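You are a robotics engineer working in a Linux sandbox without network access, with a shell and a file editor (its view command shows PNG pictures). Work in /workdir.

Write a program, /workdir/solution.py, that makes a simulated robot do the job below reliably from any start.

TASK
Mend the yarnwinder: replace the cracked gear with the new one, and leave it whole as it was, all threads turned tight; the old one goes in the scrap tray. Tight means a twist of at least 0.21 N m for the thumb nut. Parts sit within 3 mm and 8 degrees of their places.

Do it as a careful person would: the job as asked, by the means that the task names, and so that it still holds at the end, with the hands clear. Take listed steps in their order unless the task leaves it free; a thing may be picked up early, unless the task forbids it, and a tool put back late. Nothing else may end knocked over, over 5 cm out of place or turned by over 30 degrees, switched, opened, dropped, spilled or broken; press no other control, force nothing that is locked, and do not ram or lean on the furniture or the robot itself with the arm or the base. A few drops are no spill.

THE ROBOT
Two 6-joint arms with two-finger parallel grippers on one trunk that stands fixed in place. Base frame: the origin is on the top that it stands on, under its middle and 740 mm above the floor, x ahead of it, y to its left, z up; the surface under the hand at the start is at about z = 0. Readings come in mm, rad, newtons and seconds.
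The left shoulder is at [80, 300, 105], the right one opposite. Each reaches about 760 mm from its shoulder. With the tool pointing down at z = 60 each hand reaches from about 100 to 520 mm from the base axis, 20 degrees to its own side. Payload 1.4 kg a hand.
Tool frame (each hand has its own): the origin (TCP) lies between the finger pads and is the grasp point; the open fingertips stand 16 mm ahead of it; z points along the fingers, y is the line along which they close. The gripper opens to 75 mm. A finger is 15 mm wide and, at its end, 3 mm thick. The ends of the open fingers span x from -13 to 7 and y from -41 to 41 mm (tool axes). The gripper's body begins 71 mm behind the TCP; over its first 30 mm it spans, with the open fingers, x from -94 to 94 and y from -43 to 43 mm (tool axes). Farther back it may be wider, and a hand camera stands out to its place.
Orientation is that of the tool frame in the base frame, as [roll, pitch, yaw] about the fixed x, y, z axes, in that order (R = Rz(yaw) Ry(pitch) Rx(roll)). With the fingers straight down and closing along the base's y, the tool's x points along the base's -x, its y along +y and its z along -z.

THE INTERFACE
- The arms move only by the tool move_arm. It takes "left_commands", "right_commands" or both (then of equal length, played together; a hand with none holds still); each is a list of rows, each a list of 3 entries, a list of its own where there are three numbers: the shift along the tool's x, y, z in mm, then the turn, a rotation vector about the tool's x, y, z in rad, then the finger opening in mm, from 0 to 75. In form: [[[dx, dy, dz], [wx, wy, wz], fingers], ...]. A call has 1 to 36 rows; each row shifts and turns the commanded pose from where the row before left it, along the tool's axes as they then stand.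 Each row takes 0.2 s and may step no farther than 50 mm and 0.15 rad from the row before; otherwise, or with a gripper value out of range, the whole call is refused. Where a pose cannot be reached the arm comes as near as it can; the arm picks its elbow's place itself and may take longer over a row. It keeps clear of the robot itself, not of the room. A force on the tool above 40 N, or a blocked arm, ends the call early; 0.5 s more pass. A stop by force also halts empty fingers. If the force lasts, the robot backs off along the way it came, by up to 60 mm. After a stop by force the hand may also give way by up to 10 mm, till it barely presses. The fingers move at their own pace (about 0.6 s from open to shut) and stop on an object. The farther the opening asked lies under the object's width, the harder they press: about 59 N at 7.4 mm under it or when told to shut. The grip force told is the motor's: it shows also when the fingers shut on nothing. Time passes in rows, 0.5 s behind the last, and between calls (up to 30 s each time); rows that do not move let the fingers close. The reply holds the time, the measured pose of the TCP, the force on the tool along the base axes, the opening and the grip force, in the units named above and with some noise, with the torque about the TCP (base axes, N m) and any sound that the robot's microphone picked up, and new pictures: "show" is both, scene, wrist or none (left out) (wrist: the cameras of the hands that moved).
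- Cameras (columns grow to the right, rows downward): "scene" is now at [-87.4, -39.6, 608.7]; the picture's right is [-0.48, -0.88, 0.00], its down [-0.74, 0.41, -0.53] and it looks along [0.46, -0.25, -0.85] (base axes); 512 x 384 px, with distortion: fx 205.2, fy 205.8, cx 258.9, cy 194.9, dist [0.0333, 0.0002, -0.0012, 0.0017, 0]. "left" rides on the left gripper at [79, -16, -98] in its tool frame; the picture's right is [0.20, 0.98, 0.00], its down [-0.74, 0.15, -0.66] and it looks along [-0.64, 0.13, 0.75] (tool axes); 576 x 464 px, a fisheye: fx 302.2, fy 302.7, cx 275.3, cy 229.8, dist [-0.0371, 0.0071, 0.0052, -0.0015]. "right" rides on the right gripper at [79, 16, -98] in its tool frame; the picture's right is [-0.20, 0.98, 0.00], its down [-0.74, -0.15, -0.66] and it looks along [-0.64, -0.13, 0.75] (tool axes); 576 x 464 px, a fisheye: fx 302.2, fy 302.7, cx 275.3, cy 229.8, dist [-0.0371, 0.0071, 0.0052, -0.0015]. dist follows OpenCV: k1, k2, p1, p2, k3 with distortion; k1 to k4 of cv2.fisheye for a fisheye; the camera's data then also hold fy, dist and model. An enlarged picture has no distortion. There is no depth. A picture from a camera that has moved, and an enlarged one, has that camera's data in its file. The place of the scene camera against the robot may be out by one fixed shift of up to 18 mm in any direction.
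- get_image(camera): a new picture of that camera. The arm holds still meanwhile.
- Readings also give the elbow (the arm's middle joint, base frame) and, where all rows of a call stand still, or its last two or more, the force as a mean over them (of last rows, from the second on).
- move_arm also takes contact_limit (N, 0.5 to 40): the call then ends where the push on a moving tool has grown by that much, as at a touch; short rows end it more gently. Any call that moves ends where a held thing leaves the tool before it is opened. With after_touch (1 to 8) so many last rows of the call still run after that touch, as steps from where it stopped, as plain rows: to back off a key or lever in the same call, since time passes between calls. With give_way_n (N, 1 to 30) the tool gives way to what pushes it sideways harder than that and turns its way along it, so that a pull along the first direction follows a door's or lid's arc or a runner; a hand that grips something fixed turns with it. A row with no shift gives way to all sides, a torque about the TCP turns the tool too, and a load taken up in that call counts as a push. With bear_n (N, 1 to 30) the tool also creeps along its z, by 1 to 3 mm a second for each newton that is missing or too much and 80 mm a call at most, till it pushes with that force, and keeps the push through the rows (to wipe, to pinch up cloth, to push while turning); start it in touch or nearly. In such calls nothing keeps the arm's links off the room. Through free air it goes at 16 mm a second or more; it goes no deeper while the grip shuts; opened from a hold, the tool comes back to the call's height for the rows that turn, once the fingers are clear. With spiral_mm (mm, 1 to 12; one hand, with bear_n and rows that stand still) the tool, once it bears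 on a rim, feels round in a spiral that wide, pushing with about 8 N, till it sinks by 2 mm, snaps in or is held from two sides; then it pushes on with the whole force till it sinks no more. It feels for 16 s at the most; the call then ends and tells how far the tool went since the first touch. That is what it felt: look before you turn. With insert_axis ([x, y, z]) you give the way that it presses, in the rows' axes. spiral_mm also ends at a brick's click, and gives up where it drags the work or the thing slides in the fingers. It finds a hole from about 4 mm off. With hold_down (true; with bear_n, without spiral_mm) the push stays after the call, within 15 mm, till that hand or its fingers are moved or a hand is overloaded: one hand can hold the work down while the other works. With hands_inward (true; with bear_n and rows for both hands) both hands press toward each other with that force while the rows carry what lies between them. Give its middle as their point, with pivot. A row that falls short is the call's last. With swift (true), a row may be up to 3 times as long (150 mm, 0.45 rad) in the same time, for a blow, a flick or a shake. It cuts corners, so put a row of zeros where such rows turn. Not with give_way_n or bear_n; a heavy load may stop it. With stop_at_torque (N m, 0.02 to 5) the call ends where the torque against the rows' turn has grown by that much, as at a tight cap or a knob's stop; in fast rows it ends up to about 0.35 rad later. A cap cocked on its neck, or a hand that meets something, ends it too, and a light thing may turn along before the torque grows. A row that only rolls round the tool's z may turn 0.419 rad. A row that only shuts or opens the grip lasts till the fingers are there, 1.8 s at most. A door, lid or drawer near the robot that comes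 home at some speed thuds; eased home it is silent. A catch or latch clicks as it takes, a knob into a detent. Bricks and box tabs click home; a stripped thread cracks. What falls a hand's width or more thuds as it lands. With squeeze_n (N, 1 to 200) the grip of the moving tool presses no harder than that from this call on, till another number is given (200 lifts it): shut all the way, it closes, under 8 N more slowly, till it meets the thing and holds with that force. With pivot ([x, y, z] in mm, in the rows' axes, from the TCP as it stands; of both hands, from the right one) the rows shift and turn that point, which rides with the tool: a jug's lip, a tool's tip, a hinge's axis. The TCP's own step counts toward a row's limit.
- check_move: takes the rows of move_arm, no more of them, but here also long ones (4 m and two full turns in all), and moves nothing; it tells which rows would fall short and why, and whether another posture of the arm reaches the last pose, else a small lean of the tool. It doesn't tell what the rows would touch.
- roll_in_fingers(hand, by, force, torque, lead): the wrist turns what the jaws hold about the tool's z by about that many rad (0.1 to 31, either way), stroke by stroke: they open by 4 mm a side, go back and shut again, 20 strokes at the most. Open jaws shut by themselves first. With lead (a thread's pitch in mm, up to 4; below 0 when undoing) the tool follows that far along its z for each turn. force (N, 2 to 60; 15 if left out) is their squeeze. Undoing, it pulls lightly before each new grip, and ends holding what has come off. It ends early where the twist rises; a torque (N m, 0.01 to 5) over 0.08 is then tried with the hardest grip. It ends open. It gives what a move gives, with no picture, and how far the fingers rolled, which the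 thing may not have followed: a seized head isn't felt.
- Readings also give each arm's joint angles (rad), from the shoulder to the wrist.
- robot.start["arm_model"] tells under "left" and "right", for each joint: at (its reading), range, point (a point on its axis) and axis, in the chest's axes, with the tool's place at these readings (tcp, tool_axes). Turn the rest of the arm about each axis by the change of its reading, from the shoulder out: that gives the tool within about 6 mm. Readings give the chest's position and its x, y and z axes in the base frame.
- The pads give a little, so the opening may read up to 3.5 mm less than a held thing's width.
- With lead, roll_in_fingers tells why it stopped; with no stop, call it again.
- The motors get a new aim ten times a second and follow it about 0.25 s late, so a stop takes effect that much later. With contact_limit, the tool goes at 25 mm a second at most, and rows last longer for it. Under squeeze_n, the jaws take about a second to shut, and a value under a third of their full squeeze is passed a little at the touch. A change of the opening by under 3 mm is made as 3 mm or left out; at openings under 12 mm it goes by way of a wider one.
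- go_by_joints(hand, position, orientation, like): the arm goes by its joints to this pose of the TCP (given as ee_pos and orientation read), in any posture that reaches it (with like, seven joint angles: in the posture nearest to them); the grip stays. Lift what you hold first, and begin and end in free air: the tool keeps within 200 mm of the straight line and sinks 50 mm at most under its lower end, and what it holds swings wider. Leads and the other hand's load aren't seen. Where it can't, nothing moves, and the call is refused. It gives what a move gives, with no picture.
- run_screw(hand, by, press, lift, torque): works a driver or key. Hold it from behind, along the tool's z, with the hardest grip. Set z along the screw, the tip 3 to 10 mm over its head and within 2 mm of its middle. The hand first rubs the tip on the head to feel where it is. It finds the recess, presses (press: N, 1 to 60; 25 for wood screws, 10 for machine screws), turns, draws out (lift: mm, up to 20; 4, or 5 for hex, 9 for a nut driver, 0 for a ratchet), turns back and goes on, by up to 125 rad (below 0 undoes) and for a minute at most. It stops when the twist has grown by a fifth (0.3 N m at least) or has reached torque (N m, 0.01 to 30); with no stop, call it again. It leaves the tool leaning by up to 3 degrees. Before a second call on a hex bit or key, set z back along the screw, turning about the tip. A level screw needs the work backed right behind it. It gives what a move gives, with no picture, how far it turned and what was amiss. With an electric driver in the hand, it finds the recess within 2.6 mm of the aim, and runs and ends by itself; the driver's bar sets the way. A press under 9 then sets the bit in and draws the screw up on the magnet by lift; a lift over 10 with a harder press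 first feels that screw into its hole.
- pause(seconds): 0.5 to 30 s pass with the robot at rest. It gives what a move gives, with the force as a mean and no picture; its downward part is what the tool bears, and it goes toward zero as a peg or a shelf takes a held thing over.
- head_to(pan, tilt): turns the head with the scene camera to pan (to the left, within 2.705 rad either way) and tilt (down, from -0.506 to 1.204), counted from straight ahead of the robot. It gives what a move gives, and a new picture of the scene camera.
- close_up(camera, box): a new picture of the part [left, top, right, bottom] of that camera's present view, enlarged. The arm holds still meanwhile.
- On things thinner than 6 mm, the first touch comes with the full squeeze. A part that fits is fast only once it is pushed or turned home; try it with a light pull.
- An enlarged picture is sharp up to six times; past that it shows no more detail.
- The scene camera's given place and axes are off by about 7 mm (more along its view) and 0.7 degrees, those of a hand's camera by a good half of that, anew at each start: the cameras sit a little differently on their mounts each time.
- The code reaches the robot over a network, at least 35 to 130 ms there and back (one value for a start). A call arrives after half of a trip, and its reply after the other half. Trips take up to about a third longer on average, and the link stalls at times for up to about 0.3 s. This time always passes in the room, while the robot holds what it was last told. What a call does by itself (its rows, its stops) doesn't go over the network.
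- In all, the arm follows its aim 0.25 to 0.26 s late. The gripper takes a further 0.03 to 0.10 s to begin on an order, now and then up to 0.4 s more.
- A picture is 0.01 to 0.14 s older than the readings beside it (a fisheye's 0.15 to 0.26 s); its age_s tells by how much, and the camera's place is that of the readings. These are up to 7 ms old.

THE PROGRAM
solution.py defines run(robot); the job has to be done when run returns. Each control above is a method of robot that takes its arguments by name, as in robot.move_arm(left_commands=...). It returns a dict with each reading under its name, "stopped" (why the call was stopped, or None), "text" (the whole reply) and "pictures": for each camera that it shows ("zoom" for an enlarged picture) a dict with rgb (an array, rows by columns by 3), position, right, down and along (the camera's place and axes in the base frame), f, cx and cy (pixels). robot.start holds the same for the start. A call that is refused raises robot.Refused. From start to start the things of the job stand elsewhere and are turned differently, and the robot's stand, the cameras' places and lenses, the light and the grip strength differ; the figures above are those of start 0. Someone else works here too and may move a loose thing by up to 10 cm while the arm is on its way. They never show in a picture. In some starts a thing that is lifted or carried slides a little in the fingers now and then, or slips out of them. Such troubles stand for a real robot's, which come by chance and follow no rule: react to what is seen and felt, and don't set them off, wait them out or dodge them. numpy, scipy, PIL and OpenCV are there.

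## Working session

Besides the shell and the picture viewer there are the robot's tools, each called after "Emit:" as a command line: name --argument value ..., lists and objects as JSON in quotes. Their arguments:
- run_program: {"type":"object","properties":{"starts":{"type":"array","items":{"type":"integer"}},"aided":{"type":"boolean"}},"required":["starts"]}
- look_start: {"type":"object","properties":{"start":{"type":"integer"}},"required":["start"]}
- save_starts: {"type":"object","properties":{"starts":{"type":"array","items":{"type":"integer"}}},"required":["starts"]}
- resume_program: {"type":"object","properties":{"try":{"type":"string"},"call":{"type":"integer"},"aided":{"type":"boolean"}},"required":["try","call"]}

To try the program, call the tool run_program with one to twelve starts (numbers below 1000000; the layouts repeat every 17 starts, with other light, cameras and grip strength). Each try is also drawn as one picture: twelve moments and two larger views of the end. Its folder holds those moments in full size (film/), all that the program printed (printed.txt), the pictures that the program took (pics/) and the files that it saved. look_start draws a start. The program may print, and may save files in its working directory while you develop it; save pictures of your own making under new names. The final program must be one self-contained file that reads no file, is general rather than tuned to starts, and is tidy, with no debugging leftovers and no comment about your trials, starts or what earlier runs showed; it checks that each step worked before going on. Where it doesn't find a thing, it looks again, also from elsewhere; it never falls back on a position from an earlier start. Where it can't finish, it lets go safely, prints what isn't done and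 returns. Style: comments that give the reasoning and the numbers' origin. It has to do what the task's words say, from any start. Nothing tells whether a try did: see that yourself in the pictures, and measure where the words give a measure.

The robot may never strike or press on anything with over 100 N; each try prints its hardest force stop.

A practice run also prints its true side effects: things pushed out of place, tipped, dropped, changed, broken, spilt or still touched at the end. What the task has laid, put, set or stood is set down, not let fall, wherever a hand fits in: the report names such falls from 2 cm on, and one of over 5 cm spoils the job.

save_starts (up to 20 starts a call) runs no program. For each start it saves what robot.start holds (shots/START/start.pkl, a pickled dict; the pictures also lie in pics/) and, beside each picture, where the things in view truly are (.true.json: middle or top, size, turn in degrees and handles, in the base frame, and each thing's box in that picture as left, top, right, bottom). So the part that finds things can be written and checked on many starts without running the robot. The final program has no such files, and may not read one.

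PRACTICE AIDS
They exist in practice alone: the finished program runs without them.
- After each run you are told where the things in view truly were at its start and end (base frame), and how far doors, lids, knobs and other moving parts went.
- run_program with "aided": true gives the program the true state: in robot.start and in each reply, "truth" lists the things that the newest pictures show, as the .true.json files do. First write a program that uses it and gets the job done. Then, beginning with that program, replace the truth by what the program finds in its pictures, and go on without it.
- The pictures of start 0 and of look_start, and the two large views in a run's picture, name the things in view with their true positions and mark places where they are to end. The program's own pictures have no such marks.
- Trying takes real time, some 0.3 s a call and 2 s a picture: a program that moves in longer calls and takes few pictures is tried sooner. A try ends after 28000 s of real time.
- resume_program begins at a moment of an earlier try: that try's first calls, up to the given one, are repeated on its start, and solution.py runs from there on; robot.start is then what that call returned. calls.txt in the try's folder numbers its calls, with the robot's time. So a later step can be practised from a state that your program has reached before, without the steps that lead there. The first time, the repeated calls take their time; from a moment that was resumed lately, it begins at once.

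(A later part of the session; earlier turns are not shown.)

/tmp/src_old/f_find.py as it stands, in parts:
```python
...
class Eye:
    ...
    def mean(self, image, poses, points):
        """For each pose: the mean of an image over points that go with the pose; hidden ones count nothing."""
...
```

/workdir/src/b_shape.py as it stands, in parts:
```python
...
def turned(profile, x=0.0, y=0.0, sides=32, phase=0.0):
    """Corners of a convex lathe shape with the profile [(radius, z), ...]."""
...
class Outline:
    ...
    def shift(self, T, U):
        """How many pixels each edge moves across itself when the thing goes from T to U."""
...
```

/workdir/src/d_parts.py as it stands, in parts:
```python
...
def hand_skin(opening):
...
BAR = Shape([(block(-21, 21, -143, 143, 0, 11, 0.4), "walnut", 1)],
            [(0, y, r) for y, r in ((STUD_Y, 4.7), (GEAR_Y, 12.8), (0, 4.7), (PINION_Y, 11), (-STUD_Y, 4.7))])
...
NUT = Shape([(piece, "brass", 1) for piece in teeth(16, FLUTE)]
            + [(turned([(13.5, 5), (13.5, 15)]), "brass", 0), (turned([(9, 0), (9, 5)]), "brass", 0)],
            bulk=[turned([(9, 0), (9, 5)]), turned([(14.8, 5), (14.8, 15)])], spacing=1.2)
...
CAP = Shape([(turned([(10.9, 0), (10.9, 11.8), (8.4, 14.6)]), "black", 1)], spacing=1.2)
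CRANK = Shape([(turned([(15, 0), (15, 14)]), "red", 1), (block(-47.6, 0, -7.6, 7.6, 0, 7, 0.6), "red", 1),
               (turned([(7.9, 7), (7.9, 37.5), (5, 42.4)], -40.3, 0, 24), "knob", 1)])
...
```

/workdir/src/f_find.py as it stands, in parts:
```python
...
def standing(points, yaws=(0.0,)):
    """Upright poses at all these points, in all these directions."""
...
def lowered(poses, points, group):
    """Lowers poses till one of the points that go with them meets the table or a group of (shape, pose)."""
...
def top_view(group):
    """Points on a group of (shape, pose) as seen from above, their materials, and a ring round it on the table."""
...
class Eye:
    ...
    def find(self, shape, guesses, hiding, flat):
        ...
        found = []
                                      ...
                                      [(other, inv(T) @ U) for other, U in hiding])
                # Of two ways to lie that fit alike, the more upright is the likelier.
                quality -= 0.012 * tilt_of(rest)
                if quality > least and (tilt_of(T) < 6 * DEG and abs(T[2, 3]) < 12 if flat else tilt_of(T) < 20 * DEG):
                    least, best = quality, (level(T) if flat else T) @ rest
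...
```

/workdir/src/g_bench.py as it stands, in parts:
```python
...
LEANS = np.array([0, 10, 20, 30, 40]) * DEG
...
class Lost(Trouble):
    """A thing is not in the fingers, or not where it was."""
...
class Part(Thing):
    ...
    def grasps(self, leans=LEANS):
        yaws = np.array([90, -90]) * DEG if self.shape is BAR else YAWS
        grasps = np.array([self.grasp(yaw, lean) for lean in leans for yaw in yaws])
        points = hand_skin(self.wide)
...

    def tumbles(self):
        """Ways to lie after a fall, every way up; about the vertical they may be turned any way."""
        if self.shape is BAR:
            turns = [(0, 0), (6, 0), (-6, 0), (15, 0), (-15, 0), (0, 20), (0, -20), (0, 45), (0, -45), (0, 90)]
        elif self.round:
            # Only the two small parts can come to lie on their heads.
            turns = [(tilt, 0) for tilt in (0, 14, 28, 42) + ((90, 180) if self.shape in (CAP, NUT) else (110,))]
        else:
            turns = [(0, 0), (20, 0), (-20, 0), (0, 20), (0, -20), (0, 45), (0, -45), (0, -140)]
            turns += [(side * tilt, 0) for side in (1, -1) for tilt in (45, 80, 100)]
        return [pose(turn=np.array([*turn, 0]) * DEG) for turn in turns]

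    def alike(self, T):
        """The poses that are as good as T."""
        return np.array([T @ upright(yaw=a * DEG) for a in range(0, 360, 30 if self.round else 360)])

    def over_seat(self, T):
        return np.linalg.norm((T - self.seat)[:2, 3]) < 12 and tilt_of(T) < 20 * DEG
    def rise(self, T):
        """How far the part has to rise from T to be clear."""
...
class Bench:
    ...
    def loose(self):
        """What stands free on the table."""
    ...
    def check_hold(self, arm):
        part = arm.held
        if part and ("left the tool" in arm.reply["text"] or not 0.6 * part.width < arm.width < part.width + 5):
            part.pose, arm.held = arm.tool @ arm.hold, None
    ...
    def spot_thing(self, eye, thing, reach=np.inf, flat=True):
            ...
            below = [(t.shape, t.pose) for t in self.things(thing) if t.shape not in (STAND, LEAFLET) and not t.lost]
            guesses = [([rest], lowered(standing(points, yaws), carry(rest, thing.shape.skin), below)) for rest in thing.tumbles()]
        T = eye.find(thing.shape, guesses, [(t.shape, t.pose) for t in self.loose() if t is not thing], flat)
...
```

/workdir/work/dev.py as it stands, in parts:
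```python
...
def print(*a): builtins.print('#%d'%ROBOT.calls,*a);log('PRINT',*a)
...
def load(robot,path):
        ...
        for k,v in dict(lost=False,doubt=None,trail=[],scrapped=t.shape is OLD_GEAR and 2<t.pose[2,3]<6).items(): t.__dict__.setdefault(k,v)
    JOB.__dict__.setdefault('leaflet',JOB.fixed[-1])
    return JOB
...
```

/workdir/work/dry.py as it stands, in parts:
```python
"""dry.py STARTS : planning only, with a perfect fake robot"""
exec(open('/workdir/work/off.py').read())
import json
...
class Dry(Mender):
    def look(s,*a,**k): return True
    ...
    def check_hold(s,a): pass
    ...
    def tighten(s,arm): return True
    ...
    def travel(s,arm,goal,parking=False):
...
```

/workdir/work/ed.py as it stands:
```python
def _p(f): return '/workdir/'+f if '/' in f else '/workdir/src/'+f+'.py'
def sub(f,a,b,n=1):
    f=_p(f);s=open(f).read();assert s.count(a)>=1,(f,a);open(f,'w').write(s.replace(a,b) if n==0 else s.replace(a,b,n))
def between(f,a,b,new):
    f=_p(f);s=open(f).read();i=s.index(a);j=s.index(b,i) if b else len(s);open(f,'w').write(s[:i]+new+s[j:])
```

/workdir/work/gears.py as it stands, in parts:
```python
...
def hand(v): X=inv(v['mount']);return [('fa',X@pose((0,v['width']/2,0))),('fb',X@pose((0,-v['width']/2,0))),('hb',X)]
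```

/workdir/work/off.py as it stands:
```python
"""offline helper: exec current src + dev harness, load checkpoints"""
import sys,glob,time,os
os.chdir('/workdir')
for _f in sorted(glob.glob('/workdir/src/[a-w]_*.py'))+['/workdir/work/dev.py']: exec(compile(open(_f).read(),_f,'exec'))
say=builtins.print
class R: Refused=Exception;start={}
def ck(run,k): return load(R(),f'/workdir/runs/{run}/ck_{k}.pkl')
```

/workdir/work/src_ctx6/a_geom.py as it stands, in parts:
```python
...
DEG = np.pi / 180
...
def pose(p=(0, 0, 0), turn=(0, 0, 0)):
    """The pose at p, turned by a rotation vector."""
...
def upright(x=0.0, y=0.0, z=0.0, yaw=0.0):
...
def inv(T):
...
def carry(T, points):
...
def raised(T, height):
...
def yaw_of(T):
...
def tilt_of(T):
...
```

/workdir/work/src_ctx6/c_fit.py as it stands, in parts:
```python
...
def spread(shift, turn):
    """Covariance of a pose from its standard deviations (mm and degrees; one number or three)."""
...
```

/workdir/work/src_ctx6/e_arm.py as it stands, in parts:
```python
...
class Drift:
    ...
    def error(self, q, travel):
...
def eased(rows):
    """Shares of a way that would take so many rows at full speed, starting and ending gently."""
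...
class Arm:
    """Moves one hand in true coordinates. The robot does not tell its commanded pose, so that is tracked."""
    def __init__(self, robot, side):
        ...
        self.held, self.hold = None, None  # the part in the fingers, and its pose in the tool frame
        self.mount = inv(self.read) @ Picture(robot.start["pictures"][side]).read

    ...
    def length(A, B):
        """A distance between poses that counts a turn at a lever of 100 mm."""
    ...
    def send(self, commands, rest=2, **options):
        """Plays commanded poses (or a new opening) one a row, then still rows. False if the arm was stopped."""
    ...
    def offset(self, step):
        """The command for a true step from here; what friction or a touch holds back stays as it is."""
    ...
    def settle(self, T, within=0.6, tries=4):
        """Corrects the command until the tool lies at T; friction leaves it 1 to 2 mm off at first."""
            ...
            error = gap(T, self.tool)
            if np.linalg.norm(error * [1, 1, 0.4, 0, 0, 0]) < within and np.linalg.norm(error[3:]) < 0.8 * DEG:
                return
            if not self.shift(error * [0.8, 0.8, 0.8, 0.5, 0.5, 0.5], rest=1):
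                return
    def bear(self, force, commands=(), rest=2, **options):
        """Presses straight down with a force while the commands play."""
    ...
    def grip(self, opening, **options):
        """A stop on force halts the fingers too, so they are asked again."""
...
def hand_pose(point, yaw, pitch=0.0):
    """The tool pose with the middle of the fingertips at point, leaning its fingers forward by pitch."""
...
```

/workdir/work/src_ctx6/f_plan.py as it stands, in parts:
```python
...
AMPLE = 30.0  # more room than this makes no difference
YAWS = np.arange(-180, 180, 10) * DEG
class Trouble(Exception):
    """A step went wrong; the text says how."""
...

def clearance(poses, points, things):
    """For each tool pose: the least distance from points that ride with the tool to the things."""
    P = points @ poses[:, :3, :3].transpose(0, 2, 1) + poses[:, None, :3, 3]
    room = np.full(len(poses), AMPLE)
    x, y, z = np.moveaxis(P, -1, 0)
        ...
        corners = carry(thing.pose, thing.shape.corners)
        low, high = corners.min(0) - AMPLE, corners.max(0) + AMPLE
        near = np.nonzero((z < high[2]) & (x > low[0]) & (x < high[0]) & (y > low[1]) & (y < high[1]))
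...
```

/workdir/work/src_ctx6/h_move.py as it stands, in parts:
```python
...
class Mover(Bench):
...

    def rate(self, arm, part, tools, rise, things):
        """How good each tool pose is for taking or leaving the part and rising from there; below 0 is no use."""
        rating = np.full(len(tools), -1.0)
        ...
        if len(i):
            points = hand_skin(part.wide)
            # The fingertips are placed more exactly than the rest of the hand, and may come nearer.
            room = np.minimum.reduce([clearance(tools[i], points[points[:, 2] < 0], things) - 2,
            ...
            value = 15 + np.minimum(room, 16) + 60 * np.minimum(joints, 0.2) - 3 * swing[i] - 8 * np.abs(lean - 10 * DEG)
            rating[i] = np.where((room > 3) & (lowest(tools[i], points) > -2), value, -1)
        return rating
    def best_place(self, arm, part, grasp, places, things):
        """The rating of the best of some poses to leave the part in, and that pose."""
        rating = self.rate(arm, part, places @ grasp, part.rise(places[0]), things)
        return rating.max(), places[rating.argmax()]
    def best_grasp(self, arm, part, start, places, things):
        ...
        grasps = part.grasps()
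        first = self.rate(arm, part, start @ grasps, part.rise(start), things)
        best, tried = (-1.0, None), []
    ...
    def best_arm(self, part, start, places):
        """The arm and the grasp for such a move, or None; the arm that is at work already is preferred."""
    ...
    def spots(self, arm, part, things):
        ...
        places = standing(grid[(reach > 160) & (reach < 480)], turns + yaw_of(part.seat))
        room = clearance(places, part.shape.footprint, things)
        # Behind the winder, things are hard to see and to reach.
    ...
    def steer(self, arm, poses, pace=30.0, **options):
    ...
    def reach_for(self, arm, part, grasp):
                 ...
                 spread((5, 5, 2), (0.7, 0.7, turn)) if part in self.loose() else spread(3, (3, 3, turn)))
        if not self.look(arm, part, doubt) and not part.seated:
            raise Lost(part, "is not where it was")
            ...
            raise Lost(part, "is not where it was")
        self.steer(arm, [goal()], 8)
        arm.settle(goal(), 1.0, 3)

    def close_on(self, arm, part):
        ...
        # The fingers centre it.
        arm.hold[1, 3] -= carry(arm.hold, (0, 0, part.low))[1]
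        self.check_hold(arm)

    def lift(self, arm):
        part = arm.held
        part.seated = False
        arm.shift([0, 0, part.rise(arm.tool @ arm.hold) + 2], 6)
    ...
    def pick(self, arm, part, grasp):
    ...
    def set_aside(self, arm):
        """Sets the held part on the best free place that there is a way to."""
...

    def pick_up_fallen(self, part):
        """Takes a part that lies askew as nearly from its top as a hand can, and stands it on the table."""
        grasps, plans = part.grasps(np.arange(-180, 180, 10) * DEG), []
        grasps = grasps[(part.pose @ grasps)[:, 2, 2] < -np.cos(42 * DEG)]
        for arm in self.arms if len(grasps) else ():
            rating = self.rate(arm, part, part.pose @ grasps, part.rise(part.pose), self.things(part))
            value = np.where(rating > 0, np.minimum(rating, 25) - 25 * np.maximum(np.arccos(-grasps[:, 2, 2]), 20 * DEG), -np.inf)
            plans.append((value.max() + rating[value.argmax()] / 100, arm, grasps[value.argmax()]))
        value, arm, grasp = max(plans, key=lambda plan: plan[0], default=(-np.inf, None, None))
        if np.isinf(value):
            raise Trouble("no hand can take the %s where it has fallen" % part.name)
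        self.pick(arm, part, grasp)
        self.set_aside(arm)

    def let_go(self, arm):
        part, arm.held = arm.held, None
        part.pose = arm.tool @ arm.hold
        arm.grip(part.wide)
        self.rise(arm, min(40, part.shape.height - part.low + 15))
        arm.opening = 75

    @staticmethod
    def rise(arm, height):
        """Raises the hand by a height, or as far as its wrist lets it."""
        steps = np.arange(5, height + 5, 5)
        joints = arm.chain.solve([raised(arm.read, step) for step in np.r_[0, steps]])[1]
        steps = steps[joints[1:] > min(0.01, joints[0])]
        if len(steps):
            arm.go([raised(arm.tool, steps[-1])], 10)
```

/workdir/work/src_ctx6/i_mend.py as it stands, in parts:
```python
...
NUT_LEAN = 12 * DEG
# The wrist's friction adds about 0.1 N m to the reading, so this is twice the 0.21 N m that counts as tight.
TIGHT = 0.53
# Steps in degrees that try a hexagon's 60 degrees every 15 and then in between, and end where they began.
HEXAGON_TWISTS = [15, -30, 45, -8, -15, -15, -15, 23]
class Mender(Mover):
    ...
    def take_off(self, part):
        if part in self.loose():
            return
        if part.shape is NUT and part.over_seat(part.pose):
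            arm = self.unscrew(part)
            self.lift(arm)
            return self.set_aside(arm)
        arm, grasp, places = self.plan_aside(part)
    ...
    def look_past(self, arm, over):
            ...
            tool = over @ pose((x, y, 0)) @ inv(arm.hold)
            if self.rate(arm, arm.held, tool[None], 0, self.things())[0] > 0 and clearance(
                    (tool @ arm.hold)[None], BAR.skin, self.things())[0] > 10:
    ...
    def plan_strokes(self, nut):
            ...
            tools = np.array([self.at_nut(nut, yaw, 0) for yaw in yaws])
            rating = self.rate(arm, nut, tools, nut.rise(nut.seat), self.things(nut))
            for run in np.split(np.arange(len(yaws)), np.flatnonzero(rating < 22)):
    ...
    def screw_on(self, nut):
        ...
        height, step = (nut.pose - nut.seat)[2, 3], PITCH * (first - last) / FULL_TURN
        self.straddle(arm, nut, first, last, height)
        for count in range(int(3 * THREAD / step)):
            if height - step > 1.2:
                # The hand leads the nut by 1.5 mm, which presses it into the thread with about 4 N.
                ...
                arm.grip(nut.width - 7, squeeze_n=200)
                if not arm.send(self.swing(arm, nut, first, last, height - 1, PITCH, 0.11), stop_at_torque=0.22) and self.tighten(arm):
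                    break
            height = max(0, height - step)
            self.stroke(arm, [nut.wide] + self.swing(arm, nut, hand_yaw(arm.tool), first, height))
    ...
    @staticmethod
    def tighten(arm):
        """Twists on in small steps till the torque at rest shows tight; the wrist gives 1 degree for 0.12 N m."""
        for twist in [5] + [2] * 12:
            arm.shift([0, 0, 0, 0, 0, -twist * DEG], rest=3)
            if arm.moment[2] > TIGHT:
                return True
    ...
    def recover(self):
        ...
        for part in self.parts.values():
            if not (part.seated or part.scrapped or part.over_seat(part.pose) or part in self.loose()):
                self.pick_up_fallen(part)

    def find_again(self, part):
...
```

```bash
cd /workdir && for s in 17 19 21 23 26 27 28 29 30 33; do echo -n "$s on: "; sed -n '/put_on right nut/,/put_on crank/p' runs/023_start$s/log.txt | grep -E "^   stroke " | sed -E 's/.*Mz ([-0-9.]*) w (.*)/\1/' | tr '\n' ' ' | cut -c1-150; echo; done; sed -n '/put_on left nut/,/put_on crank/p' runs/023_start29/log.txt | grep -E "twist|stopped|strokes" | sed -E 's/ +/ /g; s/\[ /[/g' | cut -c1-150
```

```text
17 on: 0.05 0.08 0.06 0.12 0.08 0.08 0.07 0.1 0.09 0.09 0.04 0.11 0.06 0.1 0.13 0.11 0.1 0.07 

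19 on: 0.06 0.08 0.12 0.1 0.04 0.09 0.04 0.08 0.09 0.11 0.1 0.09 0.08 0.12 0.07 0.11 0.08 0.08 

21 on: 0.08 0.07 0.05 0.06 0.11 0.05 0.05 0.08 0.09 0.07 0.03 0.06 0.08 0.12 0.05 0.11 

23 on: 0.06 0.06 0.09 0.05 0.06 0.06 0.06 0.02 0.06 0.08 0.09 0.04 0.08 0.1 0.05 0.08 

26 on: 0.1 0.09 0.04 0.06 0.1 0.06 0.06 0.09 0.07 0.03 0.09 0.13 0.09 0.08 0.11 0.09 

27 on: 0.05 0.04 0.06 0.1 0.07 0.1 0.07 0.08 0.07 0.1 0.01 0.1 0.1 0.06 0.03 0.05 0.08 0.07 0.11 0.09 0.06 0.08 0.09 0.1 0.06 0.09 0.07 0.09 0.04 0.09 0.04 0

28 on: 0.04 0.07 0.09 0.1 0.13 0.05 0.07 0.06 0.09 0.07 0.05 0.05 0.08 0.05 0.04 0.04 0.08 0.09 0.07 0.07 0.06 0.06 0.09 0.03 0.06 0.04 0.07 0.06 0.06 0.08 0

29 on: 0.04 0.06 0.06 0.07 0.08 0.05 0.08 0.07 0.08 0.07 0.07 0.05 0.03 0.06 0.08 0.08 0.1 

30 on: 0.09 0.08 0.07 0.06 0.11 0.07 0.08 0.11 0.09 0.06 0.05 0.09 0.1 0.05 0.07 0.1 0.09 0.09 

33 on: 0.07 0.06 0.09 0.11 0.08 0.08 0.08 0.07 0.1 0.08 0.06 0.11 0.04 0.09 0.08 0.13 0.07 

 strokes right -68 142
 [497 move_arm] stopped in row 16 (right hand): the torque grew by the amount asked; the commanded pose is now the measured one
 twist #498 t929 r [321. -106.3 84.1] yaw 56 lean 12 r-c [0.2 -0.3 0.1 0.2 0.2 3.4] F [-2. 2. 0.] Mz 0.35 w 28.7
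 twist #499 t930 r [320.9 -106.2 84.1] yaw 54 lean 12 r-c [0.1 -0.3 0.1 0.1 0.1 3.4] F [2. 4. 3.] Mz 0.33 w 28.7
 twist #500 t931 r [320.8 -105.9 84. ] yaw 52 lean 12 r-c [0.1 0. 0. 0.2 0.2 3.6] F [-4. 0. 0.] Mz 0.31 w 28.7
 twist #501 t933 r [320.8 -106. 84.1] yaw 50 lean 12 r-c [0. -0. 0. 0.2 0.2 3.7] F [0. 3. 1.] Mz 0.38 w 28.7
 twist #502 t934 r [320.5 -105.8 84.2] yaw 48 lean 12 r-c [-0.2 0.1 0.2 0.1 0.1 3.8] F [3. 4. 3.] Mz 0.4 w 28.7
 twist #503 t936 r [320.4 -105.8 83.9] yaw 46 lean 12 r-c [-0.3 0.1 -0.2 0.3 -0.1 3.6] F [2. 5. 5.] Mz 0.36 w 28.7
 twist #504 t937 r [320.6 -105.4 84. ] yaw 45 lean 12 r-c [-0.1 0.5 -0.1 0.3 0.1 4.2] F [-6. -1. 0.] Mz 0.41 w 28.7
 twist #505 t938 r [320.5 -105.4 84. ] yaw 43 lean 12 r-c [-0.2 0.5 -0.1 0.4 0.1 4.2] F [-5. 2. 1.] Mz 0.4 w 28.7
 twist #506 t940 r [320.3 -104.9 84.1] yaw 41 lean 12 r-c [-0.4 1. 0. 0.3 0.1 4.2] F [-1. 1. -0.] Mz 0.37 w 28.7
 twist #507 t941 r [320.2 -104.9 84.1] yaw 39 lean 12 r-c [-0.6 1. 0.1 0.3 0.1 3.9] F [0. 3. 1.] Mz 0.43 w 28.7
 twist #508 t943 r [320. -104.8 84.2] yaw 37 lean 12 r-c [-0.7 1.1 0.2 0.4 0.1 4.1] F [3. 4. 2.] Mz 0.46 w 28.7
 twist #509 t944 r [319.9 -104.6 84.2] yaw 35 lean 12 r-c [-0.8 1.3 0.2 0.4 0.2 4.3] F [3. 4. 3.] Mz 0.42 w 28.7
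 twist #510 t945 r [320. -104.5 84.3] yaw 33 lean 12 r-c [-0.7 1.4 0.2 0.4 0.2 4.3] F [-0. 3. 1.] Mz 0.46 w 28.7
 [513 move_arm] stopped in row 3 (right hand): the torque grew by the amount asked; the commanded pose is now the measured one
 twist #514 t953 r [327.9 -104.6 88.8] yaw 138 lean 12 r-c [0.9 -0.2 0.5 0.4 0.4 4.9] F [-6. -4. -0.] Mz 0.03 w 28.6
 twist #515 t954 r [327.6 -104.1 89. ] yaw 137 lean 12 r-c [0.7 0.3 0.5 0.6 0.3 6.2] F [4. 2. 1.] Mz 0.28 w 28.6
 twist #516 t956 r [327.2 -104. 88.8] yaw 135 lean 12 r-c [0.3 0.4 0.4 0.4 0.4 6. ] F [1. 0. 0.] Mz 0.18 w 28.4
 twist #517 t957 r [327.2 -104.1 88.6] yaw 133 lean 12 r-c [0.2 0.3 0.3 0.4 0.5 6.4] F [2. 0. 1.] Mz 0.34 w 28.2
 twist #518 t958 r [327.1 -104.2 88.7] yaw 132 lean 12 r-c [0.2 0.2 0.4 0.4 0.5 7. ] F [1. -1. -1.] Mz 0.41 w 28.2
 twist #519 t960 r [327.1 -104.5 88.6] yaw 131 lean 12 r-c [0.2 -0.1 0.3 0.5 0.5 7.8] F [4. 1. 2.] Mz 0.58 w 28.1
```

```bash
cd /workdir && python3 - <<'EOF'
import sys;sys.path.insert(0,'/workdir/work')
from ed import *
# crank grasps
sub('g_bench','''        yaws = np.array([90, -90]) * DEG if self.shape is BAR else YAWS
''','''        # The bar is taken across; turned by more than 30 degrees, a finger would come down on the crank's arm.
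        yaws = {BAR: YAWS[9::18], CRANK: YAWS[np.abs(np.sin(YAWS)) < 0.51]}.get(self.shape, YAWS)
''')
between('g_bench','    def tumbles(self):','    def alike','''    def tumbles(self):
        """Ways to lie after a short fall, in sets that look alike; about the vertical they may be turned any way."""
        if self.shape is BAR:
            turns = [(0, 0), (6, 0), (-6, 0), (15, 0), (-15, 0), (0, 20), (0, -20), (0, 45), (0, -45), (0, 90)]
        elif self.round:
            turns = [(tilt, 0) for tilt in (0, 14, 28, 42, 90 if self.shape in (CAP, NUT) else 110)]
        else:
            turns = [(0, 0), (20, 0), (-20, 0), (0, 20), (0, -20), (0, 45), (0, -45), (0, -140)]
            turns += [(side * tilt, 0) for side in (1, -1) for tilt in (45, 80, 100)]
        rests = [pose(turn=np.array([*turn, 0]) * DEG) @ pose((0, 0, -self.shape.height / 2)) for turn in turns]
        # A small part on its side looks much the same from either end.
        return [[rest, upright(yaw=np.pi) @ rest][:1 + (turn == (90, 0))] for turn, rest in zip(turns, rests)]

''')
sub('g_bench','''guesses = [([rest], lowered(standing(points, yaws), carry(rest, thing.shape.skin), below)) for rest in thing.tumbles()]''',
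'''guesses = [(rests, lowered(standing(points, yaws), carry(rests[0], thing.shape.skin), below))
                       for rests in thing.tumbles()]''')
sub('f_find','''                # Of two ways to lie that fit alike, the more upright is the likelier.
                quality -= 0.012 * tilt_of(rest)
''','''                # Most things land on their foot, so any other way to lie has to fit better.
                quality -= 0.04 * (tilt_of(T @ rest) > 8 * DEG)
''')
sub('d_parts','(turned([(9, 0), (9, 5)]), "brass", 0)],','(turned([(9, 0), (9, 5)]), "brass", 0.5)],')
# settle
sub('e_arm','''            if np.linalg.norm(error * [1, 1, 0.4, 0, 0, 0]) < within and np.linalg.norm(error[3:]) < 0.8 * DEG:
                return
            if not self.shift(''','''            there = np.linalg.norm(error * [1, 1, 0.4, 0, 0, 0]) < within and np.linalg.norm(error[3:]) < 0.8 * DEG
            # Friction alone never holds the hand 3 mm above its command: then it stands on something.
            if there or (self.read - self.command)[2, 3] > 3:
                return
            if not self.shift(''')
# clearance cap
sub('f_plan','''def clearance(poses, points, things):''','''def clearance(poses, points, things, ample=AMPLE):''')
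sub('f_plan','room = np.full(len(poses), AMPLE)','room = np.full(len(poses), ample)')
sub('f_plan','low, high = corners.min(0) - AMPLE, corners.max(0) + AMPLE','low, high = corners.min(0) - ample, corners.max(0) + ample')
sub('h_move','room = clearance(places, part.shape.footprint, things)','room = clearance(places, part.shape.footprint, things, 40.0)')
# rate
sub('h_move','''    def rate(self, arm, part, tools, rise, things):
        """How good each tool pose is for taking or leaving the part and rising from there; below 0 is no use."""''',
'''    def rate(self, arm, opening, tools, rise, things):
        """How good each tool pose is for taking or leaving a part and rising from there; below 0 is no use."""''')
sub('h_move','points = hand_skin(part.wide)\n            # The fingertips','points = hand_skin(opening)\n            # The fingertips')
sub('h_move','''            rating[i] = np.where(''','''            # Where a grasp has failed, another one is preferred.
            for T in arm.misses:
                value *= [0.4 if Arm.length(tool, T) < 25 else 1 for tool in tools[i]]
            rating[i] = np.where(''')
sub('h_move','self.rate(arm, part, places @ grasp','self.rate(arm, part.wide, places @ grasp')
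sub('h_move','self.rate(arm, part, start @ grasps','self.rate(arm, part.wide, start @ grasps')
sub('h_move','self.rate(arm, part, part.pose @ grasps','self.rate(arm, part.wide, part.pose @ grasps')
sub('i_mend','self.rate(arm, arm.held, tool[None]','self.rate(arm, arm.held.wide, tool[None]')
sub('i_mend','self.rate(arm, nut, tools','self.rate(arm, nut.wide, tools')
sub('e_arm','''        self.mount = inv(self.read)''','''        self.misses = []  # tool poses in which the fingers have failed to get hold of a part
        self.mount = inv(self.read)''')
sub('h_move','''        arm.hold[1, 3] -= carry(arm.hold, (0, 0, part.low))[1]
        self.check_hold(arm)
''','''        arm.hold[1, 3] -= carry(arm.hold, (0, 0, part.low))[1]
        if not part.fills(arm.width):
            arm.held = None
            arm.misses.append(arm.tool)
            raise Lost(part, "is not between the fingers")
''')
sub('g_bench','or not 0.6 * part.width < arm.width < part.width + 5):','or not part.fills(arm.width)):')
sub('g_bench','''    def over_seat(self, T):''','''    def fills(self, opening):
        return 0.6 * self.width < opening < self.width + 5

    def over_seat(self, T):''')
between('h_move','''        if not self.look(arm, part, doubt) and not part.seated:''','''        self.steer(arm, [goal()], 8)''','''
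        def goal(doubt, close):
            # A part on its seat is where the winder is, even if it does not show well.
            if not any(self.look(arm, part, doubt, close) or part.seated for _ in range(2)):
                raise Lost(part, "is not where it was")
            # Finding a gear's teeth elsewhere is no reason to turn the hand.
            return part.pose @ upright(yaw=part.round * yaw_of(inv(part.pose) @ before)) @ grasp

        tool = goal(doubt, False)
        arm.opening = part.wide
        self.steer(arm, [raised(tool, 14)], 15)
        tool = goal(doubt / 4, True)
''')
sub('h_move','''        self.steer(arm, [goal()], 8)
        arm.settle(goal(), 1.0, 3)''','''        self.steer(arm, [tool], 8)
        arm.settle(tool, 1.0, 3)''')
between('h_move','    def pick_up_fallen(self, part):','    def let_go','''    def pick_up_fallen(self, part):
        """Takes a part that lies askew as nearly from its top as a hand can, and stands it on the table."""
        grasps, plans = part.grasps(np.arange(-180, 180, 10) * DEG), []
        grasps = grasps[(part.pose @ grasps)[:, 2, 2] < -np.cos(42 * DEG)]
        for arm in self.arms if len(grasps) else ():
            rating = self.rate(arm, part.wide, part.pose @ grasps, part.rise(part.pose), self.things(part))
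            value = np.minimum(rating, 25) + rating / 100 - 25 * np.maximum(np.arccos(-grasps[:, 2, 2]), 20 * DEG)
            plans += [(value[k], arm, grasps[k]) for k in np.flatnonzero(rating > 0)]
        if not plans:
            return self.drag(part)
        _, arm, grasp = max(plans, key=lambda plan: plan[0])
        self.pick(arm, part, grasp)
        self.set_aside(arm)

    def drag(self, part):
        """Presses the shut fingertips on a part that no hand can take, and draws it toward the open table."""
        things = self.things(part)
        steps = np.array([carry(upright(yaw=yaw), (40, 0, 0)) for yaw in YAWS])
        room = sum(clearance(standing(share * steps) @ part.pose, part.shape.skin, things) for share in (0.3, 1))
        step = steps[room.argmax()]
        tops = top_view([(part.shape, part.pose)])[0]
        top = tops[np.linalg.norm(tops - tops.mean(0), axis=1).argmin()]
        tools, plans = np.array([hand_pose(top, yaw, lean) for yaw in YAWS for lean in LEANS[:3]]), []
        for arm in self.arms:
            rating = np.minimum(*(self.rate(arm, 0, T @ tools, 35, things) for T in (np.eye(4), pose(step))))
            plans.append((rating.max(), arm, tools[rating.argmax()]))
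        value, arm, tool = max(plans, key=lambda plan: plan[0])
        if value < 0:
            raise Trouble("no hand can reach the %s where it lies" % part.name)
        self.travel(arm, raised(tool, 35))
        before = part.pose
        self.look(arm, part, spread(3, 2))
        arm.grip(0, squeeze_n=10)
        self.steer(arm, [raised(part.pose @ inv(before) @ tool, 6)], 10)
        arm.shift([0, 0, -18], 2, rest=0, contact_limit=5)
        arm.bear(8, [arm.offset(share * step) for share in eased(10)])
        self.rise(arm, 40)
        part.pose = pose(step) @ part.pose
        raise Lost(part, "had to be drawn into the open")

''')
sub('i_mend','''            if not (part.seated or part.scrapped or part.over_seat(part.pose) or part in self.loose()):
                self.pick_up_fallen(part)
''','''            if part in self.loose():
                if not self.best_arm(part, part.pose, part.pose[None]):
                    self.drag(part)
            elif not (part.seated or part.scrapped or part.over_seat(part.pose)):
                self.pick_up_fallen(part)
''')
# tightening
sub('i_mend','''# The wrist's friction adds about 0.1 N m to the reading, so this is twice the 0.21 N m that counts as tight.
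TIGHT = 0.53
''','''# The wrist's friction adds about 0.1 N m to the reading, so the first of these is twice the 0.21 N m that counts as
# tight. Where the fingers slip on the nut before that, one and a half times will do.
TIGHT = (0.53, 0.47, 0.42)
''')
sub('i_mend','''        self.straddle(arm, nut, first, last, height)
        for count''','''        self.straddle(arm, nut, first, last, height)
        torques = list(TIGHT)
        for count''')
sub('i_mend','''                if not arm.send(self.swing(arm, nut, first, last, height - 1, PITCH, 0.11), stop_at_torque=0.22) and self.tighten(arm):
                    break
''','''                if not arm.send(self.swing(arm, nut, first, last, height - 1, PITCH, 0.11), stop_at_torque=0.22):
                    if self.tighten(arm, torques[0]):
                        break
                    torques = torques[1:] or torques
''')
sub('i_mend','''    def tighten(arm):
        """Twists on in small steps till the torque at rest shows tight;''','''    def tighten(arm, torque):
        """Twists on in small steps till the torque shows at rest;''')
sub('i_mend','if arm.moment[2] > TIGHT:','if arm.moment[2] > torque:')
sub('work/dev.py',"    JOB.__dict__.setdefault('leaflet'","    for a in JOB.arms: a.__dict__.setdefault('misses',[])\n    JOB.__dict__.setdefault('leaflet'")
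EOF
cat work/dry.py work/droplib.py work/ex8.py; python3 -c "
import numpy as np;Y=np.arange(-180,180,10);print(Y[9::18],Y[abs(np.sin(np.radians(Y)))<.51])"
```

```text
"""dry.py STARTS : planning only, with a perfect fake robot"""
exec(open('/workdir/work/off.py').read())
import json
def print(*a): OUT.append(' '.join(map(str,a))[:110])
def log(*a,**k): pass
def save(*a): pass
def fsend(self,commands,rest=2,**o):
    for T in commands:
        if np.ndim(T): self.command=T.copy()
        elif T is not None: self.opening=T
    CLOCK[0]+=0.2*(len(commands)+rest)+0.6
    q,room=self.chain.solve(self.command)
    if room[0]<-0.02: OUT.append('LIMIT %s %.2f %s'%(self.side,room[0],traceback.extract_stack()[-4].name))
    self.travel+=self.length(self.command,self.read);self.read=self.command.copy();self.q=q[0];self.reply=dict(stopped=None,text='')
    self.width=self.opening if self.opening else WID[0];self.force=np.zeros(3)
    return 'stop_at_torque' not in o
Arm.send=fsend;WID=[0]
class Dry(Mender):
    def look(s,*a,**k): return True
    def look_at_held(s,arm,close=True): arm.held.pose=arm.tool@arm.hold;return True
    def head_eye(s): pass
    def review(s,e): return False
    def check_table(s,a): pass
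    def check_hold(s,a): pass
    def nut_height(s,arm,nut,h): return h
    def tighten(s,arm): return True
    def lower(s,arm,part,rests): arm.shift([0,0,part.seat[2,3]+rests-(arm.tool@arm.hold)[2,3]]);return True
    def travel(s,arm,goal,parking=False):
        if arm.held: CARRY.append((arm.held.name,arm.side[0]))
        t=time.time();Mender.travel(s,arm,goal,parking);TT.append(time.time()-t)
def setup(n,seed):
    r=R();r.start=pickle.load(open(f'shots/{n}/start.pkl','rb'));t=json.load(open(glob.glob(f'shots/{n}/pics/*scene.true.json')[0]));t=t if isinstance(t,list) else t['things']
    tr={x['name']:x for f in glob.glob(f'shots/{n}/pics/*.true.json') for x in (lambda t:t if isinstance(t,list) else t['things'])(json.load(open(f)))}
    global ROBOT,JOB
    ROBOT=Logged(r);job=JOB=Dry(ROBOT);rng=np.random.default_rng(seed*100+n);off=np.r_[rng.normal(0,10,2),0]
    W=upright(*(np.array(tr['bridge bar']['centre'])+off)[:2]);job.lay_out(W)
    L=tr['leaflet'];yaw=(L['yaw']+90)*DEG;job.fixed.append(Thing('leaflet',LEAFLET,upright(*(np.array(L['centre'])+off)[:2],0,yaw)@pose((-96,0,0))@LEAN))
    job.tray=Thing('scrap tray',TRAY,W@upright(40,-370));old=job.parts['cracked gear']
    new=Part('new gear',NEW_GEAR,old.seat,old.width,old.low,old.entry);new.seated=False;new.pose=upright(*(np.array(NEW[n])+off[:2]));job.parts[new.name]=new
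    for a in job.arms:
        q=a.chain.solve(hand_pose(W[:3,3]+70*UP,a.bearing(W[:3,3]),0.2))[0][0];T,J,_=a.chain.forward(q[None])
        a.drift.add(q,0,J[0]@rng.normal(0,1.8*DEG,6)*[.5,.5,.5,1,1,1]+np.r_[off,0,0,0],spread(0.3,0.1))
    return job
NEW=[(169,28),(86,111),(224,122),(360,94),(317,194),(411,258),(214,111),(165,120),(325,143),(193,217),(91,-135),(238,146),(282,-3),(126,46),(234,170),(377,291),(350,274)]
if __name__=='__main__':
  seed=int(sys.argv[1])
  for n in map(int,sys.argv[2:]):
    OUT=[];CLOCK=[0];CARRY=[];TT=[];t0=time.time();job=setup(n,seed);spots=[]
    try:
        for a in job.arms[::-1]: job.park(a)
        bar=job.parts['bridge bar'];bar.spot=job.plan_aside(bar,gone=job.seated(CONE,CAP,CRANK,NUT))[2][0]
        for k,(text,step,part) in enumerate(job.steps()):
            job.persist(step,part)
            if k<7: spots.append('%s%s(%d,%d%s)'%(part.name.split()[-1][:4],CARRY[-1][1].upper(),*carry(inv(job.base.pose),part.pose[:3,3])[:2],'' if part.round else ',%d'%(yaw_of(part.pose)/DEG)))
    except Trouble as e: OUT.append('FAILED '+str(e))
    say(n,' '.join(spots),'carries',len(CARRY),'sim %.0f cpu %.0f route %.0f'%(CLOCK[0],time.time()-t0,sum(TT)),OUT,flush=True)

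def drop(job,name,where,yaw=None,tilt=0,height=25):
    """dev only: let a part fall at a place"""
    part=job.parts[name];log('===== DROP',name,where,tilt);t0=ROBOT.t
    best=(0,);things=job.things(part)
    grasps=part.grasps(np.array([30 if tilt>45 else 10])*DEG)
    for arm in job.arms:
        r=job.rate(arm,part,part.pose@grasps,40,things)
        for k in np.argsort(-r)[:4]:
            if r[k]<=0: break
            g=grasps[k];rest=pose(turn=tilt*DEG*g[:3,1])
            places=standing(np.array([[*where,0.]]),np.arange(0,360,20)*DEG if yaw is None else [yaw*DEG])
            places=raised(lowered(places,carry(rest,part.shape.skin),[(t.shape,t.pose) for t in things if t.shape not in(STAND,LEAFLET)])@rest,height)
            v=job.rate(arm,part,places@g,5,things)
            if min(v.max(),r[k])>best[0]: best=min(v.max(),r[k]),arm,g,places[v.argmax()]
    if len(best)==1: print('cannot stage',name);return
    _,arm,g,place=best
    job.pick(arm,part,g);job.travel(arm,place@inv(arm.hold));arm.grip(part.wide+10);arm.grip(0)
    try: job.check_hold(arm)
    except Lost: pass
    arm.picture();log('   TRUTH',[(t['centre'],t['tilt']) for t in LASTTRUTH if t['name']==('thumb nut' if 'nut' in name else name)])
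    for k in range(4):
        try: job.recover();print(name,'recovered in %.0f s'%(ROBOT.t-t0),*tru(part));return
        except Trouble as e: print('  setback',e)
    print(name,'NOT RECOVERED');raise Trouble('drop test')
KEEP=2
@guarded
def run(robot):
    job=load(robot,'/workdir/runs/019_start15/ck_07.pkl');P=job.parts;W=job.base.pose
    at=lambda x,y:carry(W,(x,y,0))[:2]
    drop(job,'left nut',P['left nut'].pose[:2,3],tilt=58,height=10)
    drop(job,'bridge bar',at(-150,-10),yaw=0,height=20)
    drop(job,'yarn cone',at(-75,-130),height=20)
    drop(job,'axle cap',P['axle cap'].pose[:2,3],tilt=62,height=5)
    drop(job,'crank',P['crank'].pose[:2,3],tilt=55,height=10)
[-90  90] [-180 -170 -160 -150  -30  -20  -10    0   10   20   30  150  160  170]
```

```bash
cd /workdir && sed -i 's/^Arm.send=fsend;WID=\[0\]/Arm.send=fsend;WID=[0];Part.fills=lambda s,o:True/; s/def tighten(s,arm)/def tighten(s,arm,t)/' work/dry.py && sed -i 's/job.rate(arm,part,/job.rate(arm,part.wide,/g' work/droplib.py && (OMP_NUM_THREADS=1 timeout 570 python3 work/dry.py 5 0 2 3 4 5 6 7 > work/d1.txt 2>&1 & OMP_NUM_THREADS=1 timeout 570 python3 work/dry.py 6 8 10 11 12 15 16 1 > work/d2.txt 2>&1; wait); cat work/d1.txt work/d2.txt | cut -c1-260
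```

```text
0 coneR(-124,6) capR(-148,90) cranR(-196,54,45) nutR(-40,198) nutR(-4,-209) barL(-16,306,44) gearR(-76,-245) carries 18 sim 828 cpu 23 route 11 []
2 coneR(-1,-219) capR(-181,56) cranR(-181,-15,0) nutL(-1,236) nutR(-85,-375) barL(-109,-15,0) gearR(-205,152) carries 18 sim 828 cpu 17 route 9 []
3 coneR(-2,-221) capR(-2,198) cranR(-74,198,0) nutR(-50,270) nutR(-98,-245) barR(-110,-5,0) gearR(-206,78) carries 18 sim 789 cpu 16 route 7 []
4 coneR(-203,-49) capR(-107,142) cranR(-167,130,0) nutL(-71,190) nutR(-11,-205) barL(-107,-49,0) gearR(-191,58) carries 18 sim 815 cpu 15 route 6 []
5 coneR(0,-223) capR(-180,52) cranR(-180,124,0) nutL(0,208) nutR(-180,-91) barL(-108,16,0) gearR(-108,-199) carries 18 sim 825 cpu 17 route 10 []
6 coneR(-50,-225) capR(-2,206) cranR(-62,206,0) nutR(-14,266) nutR(-110,-297) barR(-110,2,0) gearR(-206,62) carries 18 sim 792 cpu 16 route 7 []
7 coneR(-124,-5) capR(-100,162) cranR(-136,210,0) nutR(31,210) nutR(-136,-402) barR(55,-209,-67) gearR(-88,-342) carries 18 sim 928 cpu 30 route 19 []
8 coneR(-10,-227) capR(-106,144) cranR(-58,204,0) nutR(-94,264) nutR(-82,-335) barR(-106,-47,0) gearR(-202,0) carries 18 sim 789 cpu 19 route 8 []
10 coneR(-3,-225) capR(-3,206) cranR(-147,230,0) nutR(-147,278) nutR(-75,-393) barR(-75,206,-22) gearR(-87,-309) carries 18 sim 904 cpu 22 route 12 []
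11 coneR(-7,-225) capR(-67,242) cranR(-127,230,0) nutR(100,158) nutR(-79,-441) barR(-103,50,0) gearR(112,38) carries 18 sim 806 cpu 20 route 10 []
12 coneR(-6,-220) capR(-114,187) cranR(-186,91,0) nutR(-126,247) nutR(-102,-244) barR(-114,-4,0) gearR(-198,175) carries 18 sim 785 cpu 16 route 7 []
15 coneR(-6,-224) capR(-186,51) cranR(-186,123,0) nutL(-6,207) nutR(-186,-56) barL(-102,-56,0) gearR(-114,171) carries 18 sim 842 cpu 18 route 9 []
16 coneR(-74,-230) capR(-182,57) cranR(-182,129,0) nutL(-51,201) nutR(-182,-86) barL(-110,-2,0) gearR(-194,-14) carries 18 sim 822 cpu 18 route 10 []
1 coneR(-66,-229) capR(-6,202) cranR(-186,46,0) nutR(-66,226) nutR(-102,-349) barR(-114,22,0) gearR(41,-217) carries 18 sim 816 cpu 18 route 9 []
```

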